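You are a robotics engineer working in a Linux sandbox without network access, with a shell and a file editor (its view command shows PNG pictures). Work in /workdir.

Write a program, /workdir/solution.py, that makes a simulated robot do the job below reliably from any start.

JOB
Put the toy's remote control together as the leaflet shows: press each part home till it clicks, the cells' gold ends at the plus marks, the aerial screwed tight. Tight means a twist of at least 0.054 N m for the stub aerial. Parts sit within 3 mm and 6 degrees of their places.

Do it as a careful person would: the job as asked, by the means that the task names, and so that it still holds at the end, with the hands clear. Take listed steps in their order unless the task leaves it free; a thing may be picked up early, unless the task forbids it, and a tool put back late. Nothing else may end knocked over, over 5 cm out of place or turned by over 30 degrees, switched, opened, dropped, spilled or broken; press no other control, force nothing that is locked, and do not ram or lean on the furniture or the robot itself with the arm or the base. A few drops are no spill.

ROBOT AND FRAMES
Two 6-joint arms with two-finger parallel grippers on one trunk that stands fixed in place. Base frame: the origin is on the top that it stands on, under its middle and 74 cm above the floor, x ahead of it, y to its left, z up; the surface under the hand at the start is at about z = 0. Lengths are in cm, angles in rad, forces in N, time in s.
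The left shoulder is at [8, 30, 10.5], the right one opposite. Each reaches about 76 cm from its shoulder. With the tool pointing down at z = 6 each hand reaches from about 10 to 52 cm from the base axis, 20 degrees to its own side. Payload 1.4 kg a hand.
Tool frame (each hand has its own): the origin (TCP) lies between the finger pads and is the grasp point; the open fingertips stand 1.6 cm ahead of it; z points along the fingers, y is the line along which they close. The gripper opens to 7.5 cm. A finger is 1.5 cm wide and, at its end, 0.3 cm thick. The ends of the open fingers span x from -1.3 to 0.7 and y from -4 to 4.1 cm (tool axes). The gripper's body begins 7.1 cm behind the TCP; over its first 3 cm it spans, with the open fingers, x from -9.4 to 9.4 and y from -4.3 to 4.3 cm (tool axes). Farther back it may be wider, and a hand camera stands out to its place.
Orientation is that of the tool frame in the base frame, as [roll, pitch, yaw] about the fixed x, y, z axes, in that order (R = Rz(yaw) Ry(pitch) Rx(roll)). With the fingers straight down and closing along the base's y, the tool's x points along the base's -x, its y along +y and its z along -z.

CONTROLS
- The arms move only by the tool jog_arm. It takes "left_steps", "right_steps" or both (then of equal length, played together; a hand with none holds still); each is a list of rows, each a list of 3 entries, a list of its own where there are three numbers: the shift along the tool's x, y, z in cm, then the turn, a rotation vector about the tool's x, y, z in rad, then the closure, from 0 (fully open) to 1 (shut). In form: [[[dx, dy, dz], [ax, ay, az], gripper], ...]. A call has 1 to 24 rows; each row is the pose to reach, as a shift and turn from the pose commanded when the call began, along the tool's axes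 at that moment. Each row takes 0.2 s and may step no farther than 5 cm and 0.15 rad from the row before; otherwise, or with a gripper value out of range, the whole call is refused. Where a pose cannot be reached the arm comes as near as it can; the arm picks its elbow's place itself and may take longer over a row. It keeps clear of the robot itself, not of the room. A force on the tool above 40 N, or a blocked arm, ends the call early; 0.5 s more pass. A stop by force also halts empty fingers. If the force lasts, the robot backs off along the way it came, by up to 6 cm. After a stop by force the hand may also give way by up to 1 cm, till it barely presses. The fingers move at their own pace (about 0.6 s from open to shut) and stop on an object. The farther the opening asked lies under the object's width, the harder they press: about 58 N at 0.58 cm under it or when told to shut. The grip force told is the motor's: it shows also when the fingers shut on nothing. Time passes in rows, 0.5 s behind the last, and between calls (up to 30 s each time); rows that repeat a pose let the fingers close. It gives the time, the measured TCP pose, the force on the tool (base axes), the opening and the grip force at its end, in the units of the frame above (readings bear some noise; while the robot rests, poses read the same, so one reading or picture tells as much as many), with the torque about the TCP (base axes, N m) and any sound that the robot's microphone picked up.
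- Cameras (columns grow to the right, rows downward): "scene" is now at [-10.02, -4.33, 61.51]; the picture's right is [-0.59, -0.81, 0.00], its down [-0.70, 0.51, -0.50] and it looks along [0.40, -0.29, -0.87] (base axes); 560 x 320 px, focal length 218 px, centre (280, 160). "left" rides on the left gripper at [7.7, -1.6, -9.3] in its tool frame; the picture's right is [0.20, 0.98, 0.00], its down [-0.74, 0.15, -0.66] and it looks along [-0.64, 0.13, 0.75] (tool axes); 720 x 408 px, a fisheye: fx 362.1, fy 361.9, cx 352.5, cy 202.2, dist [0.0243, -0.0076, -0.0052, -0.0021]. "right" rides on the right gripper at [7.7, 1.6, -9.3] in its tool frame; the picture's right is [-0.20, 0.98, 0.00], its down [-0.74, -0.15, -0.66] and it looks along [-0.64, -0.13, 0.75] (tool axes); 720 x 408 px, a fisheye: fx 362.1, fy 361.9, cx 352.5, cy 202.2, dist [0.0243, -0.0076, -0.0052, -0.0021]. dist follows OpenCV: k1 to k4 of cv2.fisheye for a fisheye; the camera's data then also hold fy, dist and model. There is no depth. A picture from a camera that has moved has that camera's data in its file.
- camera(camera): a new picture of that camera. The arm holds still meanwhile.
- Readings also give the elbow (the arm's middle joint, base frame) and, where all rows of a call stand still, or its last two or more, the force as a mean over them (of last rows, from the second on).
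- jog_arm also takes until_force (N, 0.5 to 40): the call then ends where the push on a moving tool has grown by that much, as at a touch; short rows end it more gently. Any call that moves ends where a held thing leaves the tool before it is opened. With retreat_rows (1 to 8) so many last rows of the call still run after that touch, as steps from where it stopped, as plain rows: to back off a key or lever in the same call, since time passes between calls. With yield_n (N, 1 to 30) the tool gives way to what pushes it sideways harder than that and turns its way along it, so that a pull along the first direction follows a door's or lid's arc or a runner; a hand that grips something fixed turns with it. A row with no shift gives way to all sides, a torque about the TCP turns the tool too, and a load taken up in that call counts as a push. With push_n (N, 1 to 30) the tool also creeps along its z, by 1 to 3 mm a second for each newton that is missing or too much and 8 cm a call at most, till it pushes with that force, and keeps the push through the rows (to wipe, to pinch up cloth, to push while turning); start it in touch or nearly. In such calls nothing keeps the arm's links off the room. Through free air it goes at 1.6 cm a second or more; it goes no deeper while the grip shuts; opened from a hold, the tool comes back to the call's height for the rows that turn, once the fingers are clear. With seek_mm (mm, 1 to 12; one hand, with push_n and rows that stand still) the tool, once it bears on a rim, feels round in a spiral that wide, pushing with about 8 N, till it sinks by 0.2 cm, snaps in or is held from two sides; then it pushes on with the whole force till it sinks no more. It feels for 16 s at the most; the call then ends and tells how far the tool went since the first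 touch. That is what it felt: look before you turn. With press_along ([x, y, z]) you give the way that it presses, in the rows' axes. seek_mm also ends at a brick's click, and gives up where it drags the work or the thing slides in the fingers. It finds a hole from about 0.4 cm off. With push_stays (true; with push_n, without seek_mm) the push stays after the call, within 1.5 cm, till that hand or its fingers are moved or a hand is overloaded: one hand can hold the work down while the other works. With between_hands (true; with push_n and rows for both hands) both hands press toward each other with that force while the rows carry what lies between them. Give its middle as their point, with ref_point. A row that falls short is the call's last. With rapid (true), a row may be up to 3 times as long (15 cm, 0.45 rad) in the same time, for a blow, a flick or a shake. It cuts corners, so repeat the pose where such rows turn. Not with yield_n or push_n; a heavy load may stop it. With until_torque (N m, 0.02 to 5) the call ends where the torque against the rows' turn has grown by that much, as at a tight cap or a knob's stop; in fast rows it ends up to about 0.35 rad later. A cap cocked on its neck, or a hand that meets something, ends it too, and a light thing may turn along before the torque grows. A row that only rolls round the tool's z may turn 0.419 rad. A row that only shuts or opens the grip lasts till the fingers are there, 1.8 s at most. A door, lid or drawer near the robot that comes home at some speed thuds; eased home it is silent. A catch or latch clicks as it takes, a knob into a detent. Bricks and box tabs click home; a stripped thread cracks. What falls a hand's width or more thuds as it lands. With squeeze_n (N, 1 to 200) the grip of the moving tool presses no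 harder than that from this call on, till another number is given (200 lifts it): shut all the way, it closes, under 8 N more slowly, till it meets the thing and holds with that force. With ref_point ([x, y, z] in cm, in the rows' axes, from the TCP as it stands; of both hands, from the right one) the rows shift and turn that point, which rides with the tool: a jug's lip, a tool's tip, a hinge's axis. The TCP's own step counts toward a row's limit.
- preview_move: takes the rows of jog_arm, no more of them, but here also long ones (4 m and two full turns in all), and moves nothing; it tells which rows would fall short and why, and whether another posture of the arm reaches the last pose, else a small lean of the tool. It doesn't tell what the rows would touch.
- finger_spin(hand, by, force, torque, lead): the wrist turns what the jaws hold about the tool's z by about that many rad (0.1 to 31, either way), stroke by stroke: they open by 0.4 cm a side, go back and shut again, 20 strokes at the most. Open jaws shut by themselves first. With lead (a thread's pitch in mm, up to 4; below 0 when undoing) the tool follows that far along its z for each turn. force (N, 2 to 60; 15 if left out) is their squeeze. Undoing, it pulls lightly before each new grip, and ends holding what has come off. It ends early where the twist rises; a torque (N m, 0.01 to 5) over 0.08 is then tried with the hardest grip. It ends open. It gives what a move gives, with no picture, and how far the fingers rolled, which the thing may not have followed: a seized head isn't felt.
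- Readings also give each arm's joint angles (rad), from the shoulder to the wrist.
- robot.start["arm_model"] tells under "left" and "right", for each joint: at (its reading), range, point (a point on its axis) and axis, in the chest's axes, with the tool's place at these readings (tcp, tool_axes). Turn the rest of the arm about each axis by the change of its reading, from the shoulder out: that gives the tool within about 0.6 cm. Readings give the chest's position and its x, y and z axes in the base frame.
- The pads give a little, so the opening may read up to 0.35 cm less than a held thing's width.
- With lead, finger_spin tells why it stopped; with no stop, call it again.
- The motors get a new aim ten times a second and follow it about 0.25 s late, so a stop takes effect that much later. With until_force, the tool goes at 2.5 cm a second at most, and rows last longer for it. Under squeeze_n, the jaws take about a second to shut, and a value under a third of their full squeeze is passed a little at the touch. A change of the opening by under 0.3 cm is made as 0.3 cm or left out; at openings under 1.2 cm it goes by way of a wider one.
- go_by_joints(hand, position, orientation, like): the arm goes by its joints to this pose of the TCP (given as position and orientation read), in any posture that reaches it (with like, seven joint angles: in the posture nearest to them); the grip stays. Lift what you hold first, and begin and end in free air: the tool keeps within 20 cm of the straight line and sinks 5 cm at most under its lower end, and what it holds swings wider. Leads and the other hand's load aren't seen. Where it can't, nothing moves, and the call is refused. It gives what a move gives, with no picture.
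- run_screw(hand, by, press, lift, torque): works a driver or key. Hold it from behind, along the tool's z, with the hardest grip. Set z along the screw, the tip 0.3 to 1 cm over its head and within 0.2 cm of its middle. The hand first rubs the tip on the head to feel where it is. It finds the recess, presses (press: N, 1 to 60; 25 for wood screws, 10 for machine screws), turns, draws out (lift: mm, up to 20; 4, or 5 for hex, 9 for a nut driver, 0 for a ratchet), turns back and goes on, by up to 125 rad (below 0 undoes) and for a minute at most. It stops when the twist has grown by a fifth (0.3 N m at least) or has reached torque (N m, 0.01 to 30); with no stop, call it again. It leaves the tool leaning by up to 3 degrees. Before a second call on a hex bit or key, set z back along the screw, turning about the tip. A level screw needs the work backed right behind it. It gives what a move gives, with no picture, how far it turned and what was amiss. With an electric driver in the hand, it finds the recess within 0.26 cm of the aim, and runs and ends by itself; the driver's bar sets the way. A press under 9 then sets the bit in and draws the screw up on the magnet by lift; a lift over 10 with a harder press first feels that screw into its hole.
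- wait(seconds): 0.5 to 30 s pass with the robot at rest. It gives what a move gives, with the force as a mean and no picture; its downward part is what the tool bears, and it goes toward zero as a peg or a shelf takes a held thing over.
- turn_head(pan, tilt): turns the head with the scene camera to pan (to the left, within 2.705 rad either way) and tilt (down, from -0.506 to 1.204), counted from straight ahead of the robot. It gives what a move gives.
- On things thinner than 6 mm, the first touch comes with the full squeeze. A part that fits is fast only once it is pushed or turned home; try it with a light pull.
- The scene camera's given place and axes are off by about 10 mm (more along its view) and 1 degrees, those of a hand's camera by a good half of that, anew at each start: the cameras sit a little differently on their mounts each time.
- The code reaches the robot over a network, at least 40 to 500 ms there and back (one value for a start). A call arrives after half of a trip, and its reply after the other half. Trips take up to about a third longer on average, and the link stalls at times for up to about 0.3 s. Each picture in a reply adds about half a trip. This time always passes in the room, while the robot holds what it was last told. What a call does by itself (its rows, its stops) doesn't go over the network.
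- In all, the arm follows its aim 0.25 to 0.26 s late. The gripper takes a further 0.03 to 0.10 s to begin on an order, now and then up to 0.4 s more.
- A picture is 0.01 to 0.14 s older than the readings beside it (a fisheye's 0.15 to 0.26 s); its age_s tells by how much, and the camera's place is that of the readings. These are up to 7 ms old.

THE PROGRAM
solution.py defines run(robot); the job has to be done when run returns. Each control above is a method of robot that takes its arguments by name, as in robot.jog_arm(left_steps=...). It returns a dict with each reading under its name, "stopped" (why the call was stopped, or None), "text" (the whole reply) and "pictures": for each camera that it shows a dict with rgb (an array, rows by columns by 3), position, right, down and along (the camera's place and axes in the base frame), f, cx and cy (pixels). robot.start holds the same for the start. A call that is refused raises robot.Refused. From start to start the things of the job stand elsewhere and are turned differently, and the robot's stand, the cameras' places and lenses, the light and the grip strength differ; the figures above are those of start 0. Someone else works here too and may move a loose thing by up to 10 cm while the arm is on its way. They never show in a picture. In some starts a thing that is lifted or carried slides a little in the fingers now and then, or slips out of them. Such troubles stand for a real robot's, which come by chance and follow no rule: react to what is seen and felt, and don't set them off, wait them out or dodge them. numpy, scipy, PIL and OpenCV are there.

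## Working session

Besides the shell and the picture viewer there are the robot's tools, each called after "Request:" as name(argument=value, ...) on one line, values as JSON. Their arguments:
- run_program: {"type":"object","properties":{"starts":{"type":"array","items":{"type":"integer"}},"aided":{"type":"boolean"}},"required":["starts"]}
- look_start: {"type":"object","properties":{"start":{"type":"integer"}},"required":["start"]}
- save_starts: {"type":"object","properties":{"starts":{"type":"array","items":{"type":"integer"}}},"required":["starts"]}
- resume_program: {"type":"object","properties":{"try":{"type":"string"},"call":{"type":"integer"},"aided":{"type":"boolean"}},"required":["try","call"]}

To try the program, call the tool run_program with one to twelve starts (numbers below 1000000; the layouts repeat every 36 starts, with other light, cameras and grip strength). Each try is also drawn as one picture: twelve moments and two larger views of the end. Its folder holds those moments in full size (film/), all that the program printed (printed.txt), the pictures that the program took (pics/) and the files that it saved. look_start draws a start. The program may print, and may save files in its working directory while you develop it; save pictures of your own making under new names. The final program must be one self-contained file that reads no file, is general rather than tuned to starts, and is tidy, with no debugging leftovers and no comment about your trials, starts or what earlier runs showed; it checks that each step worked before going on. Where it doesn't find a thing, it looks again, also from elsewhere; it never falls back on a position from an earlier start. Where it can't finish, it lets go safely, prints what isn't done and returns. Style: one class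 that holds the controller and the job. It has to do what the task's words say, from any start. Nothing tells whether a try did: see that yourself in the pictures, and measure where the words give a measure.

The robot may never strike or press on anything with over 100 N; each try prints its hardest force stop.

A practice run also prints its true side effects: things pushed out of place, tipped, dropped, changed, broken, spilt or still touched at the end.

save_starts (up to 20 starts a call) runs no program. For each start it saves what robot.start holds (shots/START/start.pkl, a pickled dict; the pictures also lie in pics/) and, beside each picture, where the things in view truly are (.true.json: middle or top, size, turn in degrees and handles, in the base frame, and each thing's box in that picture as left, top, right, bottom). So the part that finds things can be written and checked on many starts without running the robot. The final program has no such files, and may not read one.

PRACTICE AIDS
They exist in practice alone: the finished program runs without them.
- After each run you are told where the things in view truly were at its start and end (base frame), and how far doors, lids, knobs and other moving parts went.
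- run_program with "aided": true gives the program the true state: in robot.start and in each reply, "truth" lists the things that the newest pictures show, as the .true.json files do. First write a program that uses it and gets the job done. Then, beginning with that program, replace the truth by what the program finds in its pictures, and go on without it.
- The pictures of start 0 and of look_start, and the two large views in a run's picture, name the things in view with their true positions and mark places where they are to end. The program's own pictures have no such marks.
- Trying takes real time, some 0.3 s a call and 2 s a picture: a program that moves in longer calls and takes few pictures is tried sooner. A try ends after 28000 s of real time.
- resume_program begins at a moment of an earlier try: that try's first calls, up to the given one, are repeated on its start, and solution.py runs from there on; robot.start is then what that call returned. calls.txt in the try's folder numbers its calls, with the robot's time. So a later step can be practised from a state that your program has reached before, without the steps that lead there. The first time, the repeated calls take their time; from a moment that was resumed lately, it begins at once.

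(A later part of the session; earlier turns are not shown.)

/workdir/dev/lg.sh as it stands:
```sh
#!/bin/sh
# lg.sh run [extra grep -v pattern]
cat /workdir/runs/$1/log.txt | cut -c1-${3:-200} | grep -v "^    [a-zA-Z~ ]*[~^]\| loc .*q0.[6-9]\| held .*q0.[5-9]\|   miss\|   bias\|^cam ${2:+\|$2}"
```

Request:
run_program(starts=[25,61], aided=true)

```text
start 25: the program ran to its end; ended at 477 s after 304 calls; force stops 0; side effects: rc button is still touched; picture: runs/022_start25/film.png
truly, at the start (base frame, cm): remote control case middle [32.3, 6.2, 1.7], turned -4.0 degrees; horn button middle [37.1, -27.5, 0.9], turned -15.0 degrees; battery cell middle [16.2, 31.4, 0.7], turned -97.0 degrees; battery cell middle [23.2, 28.0, 0.7], turned -129.0 degrees; circuit board middle [39.9, 28.1, 2.0], turned -86.0 degrees; lever switch middle [26.0, -36.6, 1.0], turned 26.0 degrees; lever switch middle [45.4, -3.3, 1.0], turned -114.0 degrees; radio module middle [16.6, -20.1, 0.5], turned 58.0 degrees; face cover middle [17.8, -0.4, 0.7], turned -85.0 degrees; lever knob middle [28.5, -1.9, 0.6], turned -68.0 degrees; lever knob middle [37.9, -17.6, 0.6], turned 11.0 degrees; stub aerial middle [34.2, 21.0, 4.2], turned -86.0 degrees; battery cover middle [39.4, -9.2, 0.6], turned -175.0 degrees; parts rest middle [36.8, 26.9, 0.8], turned -86.0 degrees; remote control leaflet middle [60.9, -6.9, 13.3], turned -89.0 degrees
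truly, at the end (base frame, cm): remote control case middle [33.5, 5.5, 1.7], turned -3.0 degrees; horn button middle [33.6, 6.7, 2.3], turned -149.0 degrees; battery cell middle [16.2, 31.4, 0.7], turned -97.0 degrees; battery cell middle [23.2, 28.0, 0.7], turned -129.0 degrees; circuit board middle [33.6, 6.7, 1.7], turned -3.0 degrees; lever switch middle [37.7, 6.4, 2.7], turned -93.0 degrees; lever switch middle [29.5, 6.9, 2.7], turned -93.0 degrees; radio module middle [16.6, -20.1, 0.5], turned 58.0 degrees; face cover middle [17.8, -0.4, 0.7], turned -85.0 degrees; lever knob middle [28.5, -1.9, 0.6], turned -68.0 degrees; lever knob middle [37.9, -17.6, 0.6], turned 11.0 degrees; stub aerial middle [34.2, 21.0, 4.2], turned -86.0 degrees; battery cover middle [39.4, -9.2, 0.6], turned -175.0 degrees; parts rest middle [36.8, 26.9, 0.8], turned -86.0 degrees; remote control leaflet middle [60.9, -6.9, 13.3], turned -89.0 degrees

start 61: the program ran to its end; ended at 421 s after 272 calls; force stops 0; side effects: rc button is still touched; picture: runs/022_start61/film.png
truly, at the start (base frame, cm): remote control case middle [32.3, 6.2, 1.7], turned -4.0 degrees; horn button middle [37.1, -27.5, 0.9], turned -15.0 degrees; battery cell middle [16.2, 31.4, 0.7], turned -97.0 degrees; battery cell middle [23.2, 28.0, 0.7], turned -129.0 degrees; circuit board middle [39.9, 28.1, 2.0], turned -86.0 degrees; lever switch middle [26.0, -36.6, 1.0], turned 26.0 degrees; lever switch middle [45.4, -3.3, 1.0], turned -114.0 degrees; radio module middle [16.6, -20.1, 0.5], turned 58.0 degrees; face cover middle [17.8, -0.4, 0.7], turned -85.0 degrees; lever knob middle [28.5, -1.9, 0.6], turned -68.0 degrees; lever knob middle [37.9, -17.6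, 0.6], turned 11.0 degrees; stub aerial middle [34.2, 21.0, 4.2], turned -86.0 degrees; battery cover middle [39.4, -9.2, 0.6], turned -175.0 degrees; parts rest middle [36.8, 26.9, 0.8], turned -86.0 degrees; remote control leaflet middle [60.9, -6.9, 13.3], turned -89.0 degrees
truly, at the end (base frame, cm): remote control case middle [34.9, 6.6, 1.7], turned -5.0 degrees; horn button middle [35.1, 7.7, 2.3], turned 50.0 degrees; battery cell middle [16.2, 31.4, 0.7], turned -97.0 degrees; battery cell middle [23.2, 28.0, 0.7], turned -129.0 degrees; circuit board middle [35.0, 7.7, 1.7], turned -5.0 degrees; lever switch middle [39.1, 7.4, 2.7], turned -95.0 degrees; lever switch middle [30.9, 8.1, 2.7], turned -94.0 degrees; radio module middle [16.6, -20.1, 0.5], turned 58.0 degrees; face cover middle [17.8, -0.4, 0.7], turned -85.0 degrees; lever knob middle [28.5, -1.9, 0.6], turned -68.0 degrees; lever knob middle [37.9, -17.6, 0.6], turned 11.0 degrees; stub aerial middle [34.2, 21.0, 4.2], turned -86.0 degrees; battery cover middle [39.4, -9.2, 0.6], turned -175.0 degrees; parts rest middle [36.8, 26.9, 0.8], turned -86.0 degrees; remote control leaflet middle [60.9, -6.9, 13.3], turned -89.0 degrees; core pin holder middle [31.0, 76.5, 1.0], turned -90.0 degrees
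```

```bash
cd /workdir && for r in 022_start25 022_start61; do dev/lg.sh $r "floor\|hold\|grip" 150 | sed 's/ case \[.*//' | awk '/===== button/{c++} {if(c==0 || n++<45) print}' | grep -v "press 3\|press 1.5\|CHECK"; done
```

```text
===== board
plan left [1.95, 0.0, 2.0, 180.0, 0.0, 180.0] 0.7938166115581222 2.54
   press 2.5 c30 5.74 20.89 1.56 -179.91 0.23 97.73 F 0.2 0.5 2.9 o 2.55
   press 4 c46 0.04 1.17 1.26 -0.25 -0.42 0.21 F 0.3 -0.3 3.8 o 1.68
   TAP c47 -0.03 1.14 1.29 0.51 -0.28 0.04 F 0.3 -0.3 3.8 o 1.68
      truth [([0.02, 1.1, 1.9], [1.3, 2.4], 0, 0)]
   press 11 c48 -0.05 1.12 1.24 0.51 -0.28 -0.08 F 2.2 -1.5 9.4 o 1.68
   !! 49 None ['heard: snap']
   press 17 c49 -0.05 1.1 1.03 0.21 -0.79 -0.02 F 1.0 0.1 13.2 o 1.68
truth [([0.02, 1.1, 1.7], [1.2, 2.3], 0, 0)]
===== switch
stand plan ('right', np.float64(0.19999999999999996), 0.55)
   press 2.5 c70 -2.67 -45.05 0.69 -58.56 -0.2 4.09 F 0.7 0.8 4.7 o 1.89
plan right [-0.0, -0.37, 1.93, 180.0, -11.46, 90.0] 1.0645300072025188 3.6
   press 2.5 c83 -2.89 -43.33 -0.36 -179.44 -10.98 94.0 F -1.5 -1.0 4.2 o 3.6
   press 4 c104 4.12 1.14 1.34 0.23 -0.08 -90.02 F -0.1 0.2 3.4 o 1.93
   TAP c105 4.08 1.18 1.36 -0.02 0.32 -90.03 F -0.1 0.2 3.4 o 1.93
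      truth [([4.13, 1.19, 2.8], [1.5, 4.2], -90, 1)]
   press 11 c106 4.15 1.16 1.28 0.7 0.72 -90.1 F -2.6 -0.8 7.6 o 1.93
   !! 107 None ['heard: snap']
   press 17 c107 4.14 1.12 1.09 1.89 0.57 -90.05 F -2.8 -0.6 12.3 o 1.93
truth [([4.03, 1.18, 2.7], [1.4, 4.1], -90, 0)]
===== switch
stand plan ('left', np.float64(0.3687369248582373), 0.55)
   press 2.5 c132 15.12 -7.76 1.31 -59.0 0.32 123.65 F -0.3 0.3 1.9 o 1.93
plan left [0.0, 0.37, 1.93, -180.0, -11.46, -90.0] 1.0558776833294603 3.6
   press 2.5 c152 14.0 -8.67 0.15 179.52 -11.25 33.71 F 0.0 -0.7 3.5 o 3.6
 held 39 switch () q0.25 s0.39 n47 d [-0.04, -0.01, 0.01] [0.5, -0.1, 0.3] open 1.93
   press 4 c170 -4.11 1.16 1.51 -0.17 0.13 -89.85 F -0.1 0.0 3.0 o 1.93
   TAP c171 -4.14 1.17 1.55 -0.36 0.97 -89.49 F -0.1 0.0 3.0 o 1.93
      truth [([4.03, 1.18, 2.7], [1.4, 4.1], -90, 0), ([-4.09, 1.12, 2.8], [1.5, 4.2], -90, 1)]
   press 11 c172 -4.09 1.08 1.49 -0.25 0.79 -89.45 F 2.0 -0.6 9.1 o 1.93
   !! 173 None ['heard: snap']
   press 17 c173 -4.08 1.02 1.32 -0.1 0.28 -89.34 F 1.9 -0.1 13.6 o 1.93
truth [([4.13, 1.19, 2.7], [1.4, 4.1], -90, 0), ([-4.09, 1.22, 2.7], [1.4, 4.1], -90, 0)]
===== button
plan right [0.04, -0.03, 2.5, 180.0, 0.0, 150.0] 0.39939469919349 2.76
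   press 2.5 c190 7.41 -33.6 -0.15 -179.42 1.44 133.27 F -0.2 -0.7 3.5 o 2.62
   press 4 c210 -0.02 1.19 1.29 0.12 0.3 -150.01 F 0.4 1.1 4.4 o 1.05
 held 53 button () q0.18 s0.36 n37 d [-0.07, 0.02, 0.01] [0.2, -0.7, -0.0] open 1.05
 held 53 button (True,) q0.39 s0.44 n39 d [-0.55, -0.07, 0.36] [0.4, -7.6, 0.1] open 1.05
   TAP c211 -0.53 1.27 0.97 -4.12 -6.01 -149.86 F 0.4 1.1 4.4 o 1.05
      truth [([0.02, 1.2, 2.3], [1.3, 3.2], -145, 2)]
   press 11 c212 -0.5 1.26 0.93 -4.54 -5.39 -149.81 F -0.3 -0.2 5.2 o 1.05
   press 17 c213 -0.46 1.26 0.84 -4.7 -4.59 -149.91 F -2.9 -0.9 11.6 o 1.05
   press 23 c214 -0.43 1.31 0.71 -4.74 -3.53 -149.78 F -2.9 -1.6 18.5 o 1.05
   press 29 c215 -0.38 1.35 0.57 -4.58 -2.47 -149.89 F -5.7 -3.2 24.1 o 1.05
 held 54 button (True,) q0.32 s0.26 n38 d [-0.4, -0.07, 0.67] [-0.3, 9.8, -0.1] open 1.05
   TAP c217 -0.42 1.31 0.87 -4.44 -3.42 -149.76 F -3.5 -2.1 11.9 o 1.05
      truth [([0.02, 1.1, 2.2], [1.4, 3.1], -145, 0)]
   press 4 c219 -0.11 1.25 1.11 -0.68 -0.78 -149.8 F -2.1 -1.6 7.6 o 1.05
 held 55 button () q0.40 s0.53 n52 d [0.03, 0.05, 0.01] [0.0, -0.2, 0.1] open 1.05
   TAP c220 -0.41 1.23 0.7 -2.44 -3.32 -149.58 F -2.1 -1.6 7.6 o 1.05
      truth [([0.12, 1.21, 2.2], [1.4, 3.1], -145, 0)]
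   press 11 c221 -0.39 1.23 0.68 -2.44 -3.32 -149.58 F -2.9 -1.3 10.2 o 1.05
   press 17 c222 -0.37 1.26 0.62 -2.59 -3.01 -149.59 F -4.9 -0.6 14.8 o 1.05
   press 23 c223 -0.36 1.32 0.55 -2.27 -2.34 -149.65 F -5.0 -1.7 19.0 o 1.05
   press 29 c224 -0.31 1.33 0.44 -1.75 -1.04 -149.74 F -7.3 -3.5 23.7 o 1.05
   TAP c226 -0.36 1.28 0.67 -2.35 -2.28 -149.74 F -5.3 -4.1 11.0 o 1.05
      truth [([0.02, 1.2, 2.2], [1.4, 3.1], -145, 1)]
   press 4 c228 -0.15 1.25 0.94 -0.21 -1.03 -149.6 F -3.8 -1.1 9.2 o 1.05
   TAP c229 -0.23 1.24 0.88 -0.39 -1.17 -149.58 F -3.8 -1.1 9.2 o 1.05
      truth [([-0.0, 1.2, 2.3], [1.4, 3.2], -144, 2)]
   press 11 c230 -0.21 1.26 0.86 -0.39 -1.17 -149.58 F -3.6 -0.4 11.4 o 1.05
   press 17 c231 -0.18 1.27 0.78 -0.36 -1.12 -149.58 F -4.7 -1.3 15.3 o 1.05
   press 23 c232 -0.13 1.3 0.71 -0.42 -0.19 -149.64 F -5.9 -2.5 19.0 o 1.05
   press 29 c233 -0.07 1.33 0.61 -0.07 0.74 -149.7 F -9.0 -3.4 23.1 o 1.05
   TAP c235 -0.16 1.24 0.84 -0.13 -0.26 -149.66 F -4.8 -2.9 12.1 o 1.05
      truth [([-0.0, 1.2, 2.2], [1.3, 3.1], -144, 1)]
   press 4 c237 -0.01 1.26 1.12 -1.12 -1.05 -149.74 F -2.7 -1.9 7.8 o 1.05
   TAP c238 -0.09 1.22 1.05 -1.64 -1.77 -149.58 F -2.7 -1.9 7.8 o 1.05
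      truth [([0.09, 1.21, 2.3], [1.3, 3.2], -144, 2)]
   press 11 c239 -0.08 1.23 1.02 -1.64 -1.77 -149.58 F -3.1 -1.7 10.4 o 1.05
   press 17 c240 -0.06 1.21 0.98 -1.72 -1.37 -149.69 F -5.0 -0.9 14.8 o 1.05
   press 23 c241 -0.05 1.25 0.88 -0.97 -0.36 -149.61 F -6.4 -2.1 18.8 o 1.05
   press 29 c242 0.0 1.27 0.78 -0.77 0.67 -149.69 F -8.4 -2.9 23.9 o 1.05
===== board
plan left [1.95, 0.0, 2.0, 180.0, 0.0, 180.0] 0.7970420936166183 2.54
   press 2.5 c31 6.08 20.8 1.76 179.9 -0.31 97.56 F 0.7 -0.7 4.0 o 2.52
   press 4 c49 -0.0 1.14 1.25 -0.14 -0.07 0.14 F -0.3 -0.1 4.7 o 1.7
   TAP c50 -0.02 1.16 1.3 0.27 -0.0 0.21 F -0.3 -0.1 4.7 o 1.7
      truth [([0.02, 1.1, 1.9], [1.3, 2.5], 0, 1)]
   press 11 c51 -0.0 1.18 1.2 0.09 -0.34 0.2 F 1.0 -0.1 9.3 o 1.7
   !! 52 None ['heard: snap']
   press 17 c52 -0.01 1.17 1.05 -0.09 -0.62 0.2 F 1.7 0.3 12.6 o 1.7
truth [([0.02, 1.1, 1.7], [1.2, 2.3], 0, 0)]
===== switch
stand plan ('right', np.float64(0.19999999999999996), 0.55)
   press 2.5 c74 -3.0 -45.05 0.89 -58.62 -0.18 3.97 F 0.1 0.3 4.2 o 1.89
plan right [-0.0, -0.37, 1.93, 180.0, -11.46, 90.0] 1.0797435366846215 3.6
   press 2.5 c85 -3.17 -43.21 -0.11 -179.17 -11.01 93.37 F -0.4 -1.5 3.7 o 3.59
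   press 4 c106 4.13 1.14 1.36 0.09 0.21 -90.02 F -0.5 0.6 3.7 o 1.92
   TAP c107 4.07 1.19 1.36 -0.17 0.48 -89.76 F -0.5 0.6 3.7 o 1.92
      truth [([4.13, 1.19, 2.8], [1.5, 4.2], -90, 1)]
   press 11 c108 4.11 1.2 1.29 0.62 0.37 -89.66 F -3.0 0.5 8.8 o 1.92
   press 17 c109 4.09 1.22 1.19 1.6 0.36 -89.66 F -4.1 -0.9 11.9 o 1.92
   !! 110 None ['heard: snap']
   press 23 c110 4.08 1.24 1.03 2.43 0.8 -89.77 F -5.2 -1.6 16.4 o 1.92
truth [([4.03, 1.18, 2.7], [1.4, 4.1], -89, 0)]
===== switch
stand plan ('left', np.float64(0.30945211628989977), 0.55)
   press 2.5 c137 14.98 -7.99 1.32 -59.08 -0.04 122.83 F 0.1 0.3 2.0 o 1.92
plan left [0.0, 0.37, 1.93, -180.0, -11.46, -90.0] 0.9366307190736576 3.6
   press 2.5 c153 13.74 -8.99 0.18 178.91 -11.39 32.69 F 0.4 -1.5 2.9 o 3.63
 held 41 switch () q0.29 s0.48 n58 d [-0.15, -0.03, 0.03] [0.8, -0.7, 0.5] open 1.92
   press 4 c169 -4.08 1.05 1.54 0.14 -0.26 -89.97 F 1.4 -0.9 5.5 o 1.92
   TAP c170 -4.14 1.11 1.57 0.42 -0.29 -89.64 F 1.4 -0.9 5.5 o 1.92
      truth [([4.03, 1.18, 2.7], [1.4, 4.1], -89, 0), ([-4.09, 1.12, 2.8], [1.5, 4.2], -89, 1)]
   press 11 c171 -4.15 1.03 1.48 0.46 -0.51 -89.7 F 1.6 -0.5 10.2 o 1.92
   press 17 c172 -4.17 0.98 1.43 0.39 -1.02 -89.48 F 3.9 0.4 14.9 o 1.92
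   !! 173 None ['heard: snap']
   press 23 c173 -4.17 0.98 1.27 0.65 -1.53 -89.39 F 2.8 1.1 20.1 o 1.92
truth [([4.13, 1.19, 2.7], [1.4, 4.1], -89, 0), ([-4.09, 1.12, 2.7], [1.4, 4.1], -89, 0)]
===== button
plan right [-0.02, 0.04, 2.5, 180.0, 0.0, -60.0] 0.4464506138042197 2.76
   press 2.5 c187 7.03 -33.78 -0.13 -179.65 0.58 -66.63 F -1.1 0.6 5.2 o 2.63
   press 4 c202 -0.03 1.14 1.18 0.03 0.07 60.33 F 0.7 1.0 3.2 o 1.04
 held 53 button () q0.32 s0.37 n40 d [-0.06, 0.01, 0.01] [-0.0, -0.7, -0.0] open 1.04
 held 53 button (True,) q0.12 s0.41 n23 d [-0.68, 0.08, 0.75] [-0.7, 4.7, 0.0] open 1.04
   TAP c203 -0.13 1.19 1.19 0.51 0.3 60.32 F 0.7 1.0 3.2 o 1.04
      truth [([0.02, 1.2, 2.2], [1.4, 3.1], 56, 1)]
   press 11 c204 -0.13 1.19 1.11 0.54 -0.66 60.2 F 0.0 1.2 7.4 o 1.04
   press 17 c205 -0.12 1.2 1.05 0.31 -1.48 60.1 F -1.7 -0.7 13.8 o 1.04
   press 23 c206 -0.03 1.2 0.94 -0.49 -2.45 59.9 F -2.6 -1.2 16.9 o 1.04
   press 29 c207 0.02 1.23 0.82 -1.21 -3.18 60.0 F -5.4 -3.9 22.9 o 1.07
 held 54 button () q0.33 s0.28 n39 d [-0.01, 0.02, 0.0] [-0.0, -0.2, -0.0] open 1.07
 held 54 button (True,) q0.33 s0.36 n33 d [-0.87, -0.01, 1.14] [-2.6, 6.4, 0.0] open 1.07
   TAP c209 -0.03 1.2 1.14 -1.36 -2.17 60.24 F -3.0 -2.6 11.5 o 1.07
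      truth [([0.02, 1.1, 2.2], [1.4, 3.1], 56, 0)]
   press 4 c211 0.12 1.18 1.41 0.82 0.13 60.08 F -1.9 -1.1 7.4 o 1.04
 held 55 button () q0.26 s0.28 n41 d [0.03, -0.0, -0.0] [-0.2, -0.3, 0.0] open 1.04
 held 55 button (True,) q0.45 s0.43 n35 d [-1.23, -0.14, 1.6] [-2.5, 5.4, -0.1] open 1.04
   TAP c212 -1.17 1.3 -0.21 -5.1 -0.32 60.12 F -1.9 -1.1 7.4 o 1.04
      truth [([0.02, 1.2, 2.3], [1.3, 3.2], 56, 3)]
   press 11 c213 -1.16 1.3 -0.22 -5.1 -0.32 60.12 F -2.5 -1.0 10.7 o 1.04
   press 17 c214 -1.16 1.33 -0.28 -5.07 -0.64 60.01 F -2.5 -0.7 14.9 o 1.04
   press 23 c215 -1.15 1.35 -0.36 -5.1 -1.23 60.12 F -3.4 -1.5 18.0 o 1.04
   press 29 c216 -1.1 1.37 -0.5 -6.05 -2.02 60.14 F -5.5 -3.3 24.1 o 1.04
 held 56 button () q0.45 s0.33 n31 d [-0.01, -0.01, 0.01] [-0.2, 0.1, 0.0] open 1.04
 held 56 button (True,) q0.38 s0.34 n35 d [-0.19, -0.01, 0.24] [-1.3, -0.2, 0.2] open 1.04
   TAP c218 -1.16 1.32 -0.25 -5.67 -0.97 60.16 F -3.9 -3.5 12.7 o 1.04
      truth [([0.02, 1.2, 2.3], [1.3, 3.2], 56, 2)]
   press 4 c220 -1.09 1.32 0.3 1.98 1.23 59.63 F -4.0 -2.3 7.9 o 1.04
 held 57 button () q0.19 s0.13 n20 d [-0.01, -0.05, 0.0] [-0.1, -0.0, 0.0] open 1.04
 held 57 button (True,) q0.36 s0.13 n33 d [-0.45, -0.05, 0.6] [-0.6, -0.3, 0.0] open 1.04
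   TAP c221 -1.76 1.42 -0.3 2.0 2.16 59.81 F -4.0 -2.3 7.9 o 1.04
      truth [([0.12, 1.21, 2.4], [1.3, 3.4], 56, 10)]
   press 11 c222 -1.76 1.44 -0.32 2.0 2.16 59.81 F -3.3 -0.7 10.7 o 1.04
   press 17 c223 -1.76 1.44 -0.39 2.0 1.78 59.76 F -4.0 -2.0 14.2 o 1.04
   press 23 c224 -1.76 1.47 -0.46 2.08 1.5 59.84 F -3.4 -1.3 19.6 o 1.04
   press 29 c225 -1.73 1.54 -0.55 2.05 0.66 59.86 F -5.2 -2.6 24.7 o 1.04
 held 58 button () q0.28 s-0.02 n28 d [0.01, 0.02, 0.0] [0.0, -0.1, 0.0] open 1.04
 held 58 button (True,) q0.27 s-0.02 n26 d [-0.18, 0.01, 0.16] [0.1, -2.1, -0.0] open 1.04
   TAP c227 -1.75 1.42 -0.32 2.01 1.49 59.82 F -4.4 -3.6 12.9 o 1.04
```

```bash
cd /workdir && cat dev/leaf.py dev/show.py; ls pics; grep -c "heard" runs/022_start25/log.txt; grep "!!" runs/022_start25/log.txt runs/022_start61/log.txt; python dev/show.py runs/022_start61 51,52,53,54 2 auto
```

```text
import pickle,glob,cv2,numpy as np,sys
fs=sorted(glob.glob(sys.argv[1]+'/snap*pkl'))
ims=[pickle.load(open(f,'rb'))['r']['pictures']['right']['rgb'][::-1,::-1,::-1] for f in fs]
for k in range(0,len(ims),4):
    g=ims[k:k+4]
    while len(g)<4: g.append(g[0]*0)
    cv2.imwrite(f'pics/leaf{k//4}.png',np.vstack([np.hstack(g[:2]),np.hstack(g[2:])]))
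# show.py run ids [scale] [crop|auto|full]
exec(open('/workdir/dev/lib.py').read())
d=sys.argv[1]; sc=float(sys.argv[3]) if len(sys.argv)>3 else 1; mode=sys.argv[4] if len(sys.argv)>4 else '100,0,620,260'; ims=[]
for i in sys.argv[2].split(','):
    raw=i.endswith('r'); i=int(i.rstrip('r'))
    D=pickle.load(open(f'{d}/snap{i:03d}.pkl','rb')); arm=D['arms'][D['hand']]; shot=develop(D['picture'],arm.white,None); shot.hidden=paint(shot,finger_solids(D['reading'][D['hand']+'_opening']),inverse(arm.mount),0); F=[]
    try:
        f=open(f'{d}/fit{i:03d}.pkl','rb')
        while not raw: F.append(pickle.load(f))
    except (EOFError,FileNotFoundError): pass
    F=list({n:(n,s,T) for n,s,T in F}.values())
    items=[visible_edges(shot,s,T,[(b[1],b[2]) for b in F if b[0]!=n],0.12/sc).pixels for n,s,T in F]
    crop=None if mode=='auto' and items else [0,0,720,408] if mode in('full','auto') else [int(v) for v in mode.split(',')]
    ims.append(draw(D['picture']['rgb'],items[-1:] if crop is None else items,crop,sc,text=i))
cv2.imwrite('/workdir/pics/m.png',sheet(ims,1560))
layouts.png
leaf0.png
leaf1.png
leaf2.png
leaf3.png
m.png
m1.png
m2.png
p.png
ref_circuit-board.png
ref_lever-switch.png
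3
runs/022_start25/log.txt:   !! 49 None ['heard: snap']
runs/022_start25/log.txt:   !! 107 None ['heard: snap']
runs/022_start25/log.txt:   !! 173 None ['heard: snap']
runs/022_start61/log.txt:   !! 52 None ['heard: snap']
runs/022_start61/log.txt:   !! 110 None ['heard: snap']
runs/022_start61/log.txt:   !! 173 None ['heard: snap']
runs/022_start61/log.txt:   !! 228 None ['right hand out of reach, approached as far as the arm can: row 5 (row 5: joint 6 at its end (1 is at the shoulder); short by 0.7 cm and 0.017 rad)']
runs/022_start61/log.txt:   !! 238 None ['right hand out of reach, approached as far as the arm can: row 1 (row 1: joint 6 at its end (1 is at the shoulder); short by 0.0 cm and 0.0 rad)']
runs/022_start61/log.txt:   !! 240 None ['right hand out of reach, approached as far as the arm can: row 1 (row 1: joint 6 at its end (1 is at the shoulder); short by 0.0 cm and 0.0 rad)']
runs/022_start61/log.txt:   !! 241 None ['right hand out of reach, approached as far as the arm can: row 1 (row 1: joint 6 at its end (1 is at the shoulder); short by 0.0 cm and 0.0 rad)']
runs/022_start61/log.txt:   !! 242 None ['right hand out of reach, approached as far as the arm can: row 1 (row 1: joint 6 at its end (1 is at the shoulder); short by 0.0 cm and 0.0 rad)']
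runs/022_start61/log.txt:   !! 243 None ['right hand out of reach, approached as far as the arm can: row 1 (row 1: joint 6 at its end (1 is at the shoulder); short by 0.0 cm and 0.0 rad)']
runs/022_start61/log.txt:   !! 244 None ['right hand out of reach, approached as far as the arm can: row 1 (row 1: joint 6 at its end (1 is at the shoulder); short by 0.0 cm and 0.0 rad)']
runs/022_start61/log.txt:   !! 246 None ['right hand out of reach, approached as far as the arm can: row 4 (row 4: joint 6 at its end (1 is at the shoulder); short by 0.7 cm and 0.017 rad)']
runs/022_start61/log.txt:   !! 255 None ['right hand out of reach, approached as far as the arm can: row 5 (row 5: joint 6 at its end (1 is at the shoulder); short by 0.8 cm and 0.017 rad)']
runs/022_start61/log.txt:   !! 264 None ['right hand out of reach, approached as far as the arm can: row 5 (row 5: joint 6 at its end (1 is at the shoulder); short by 0.7 cm and 0.017 rad)']
```

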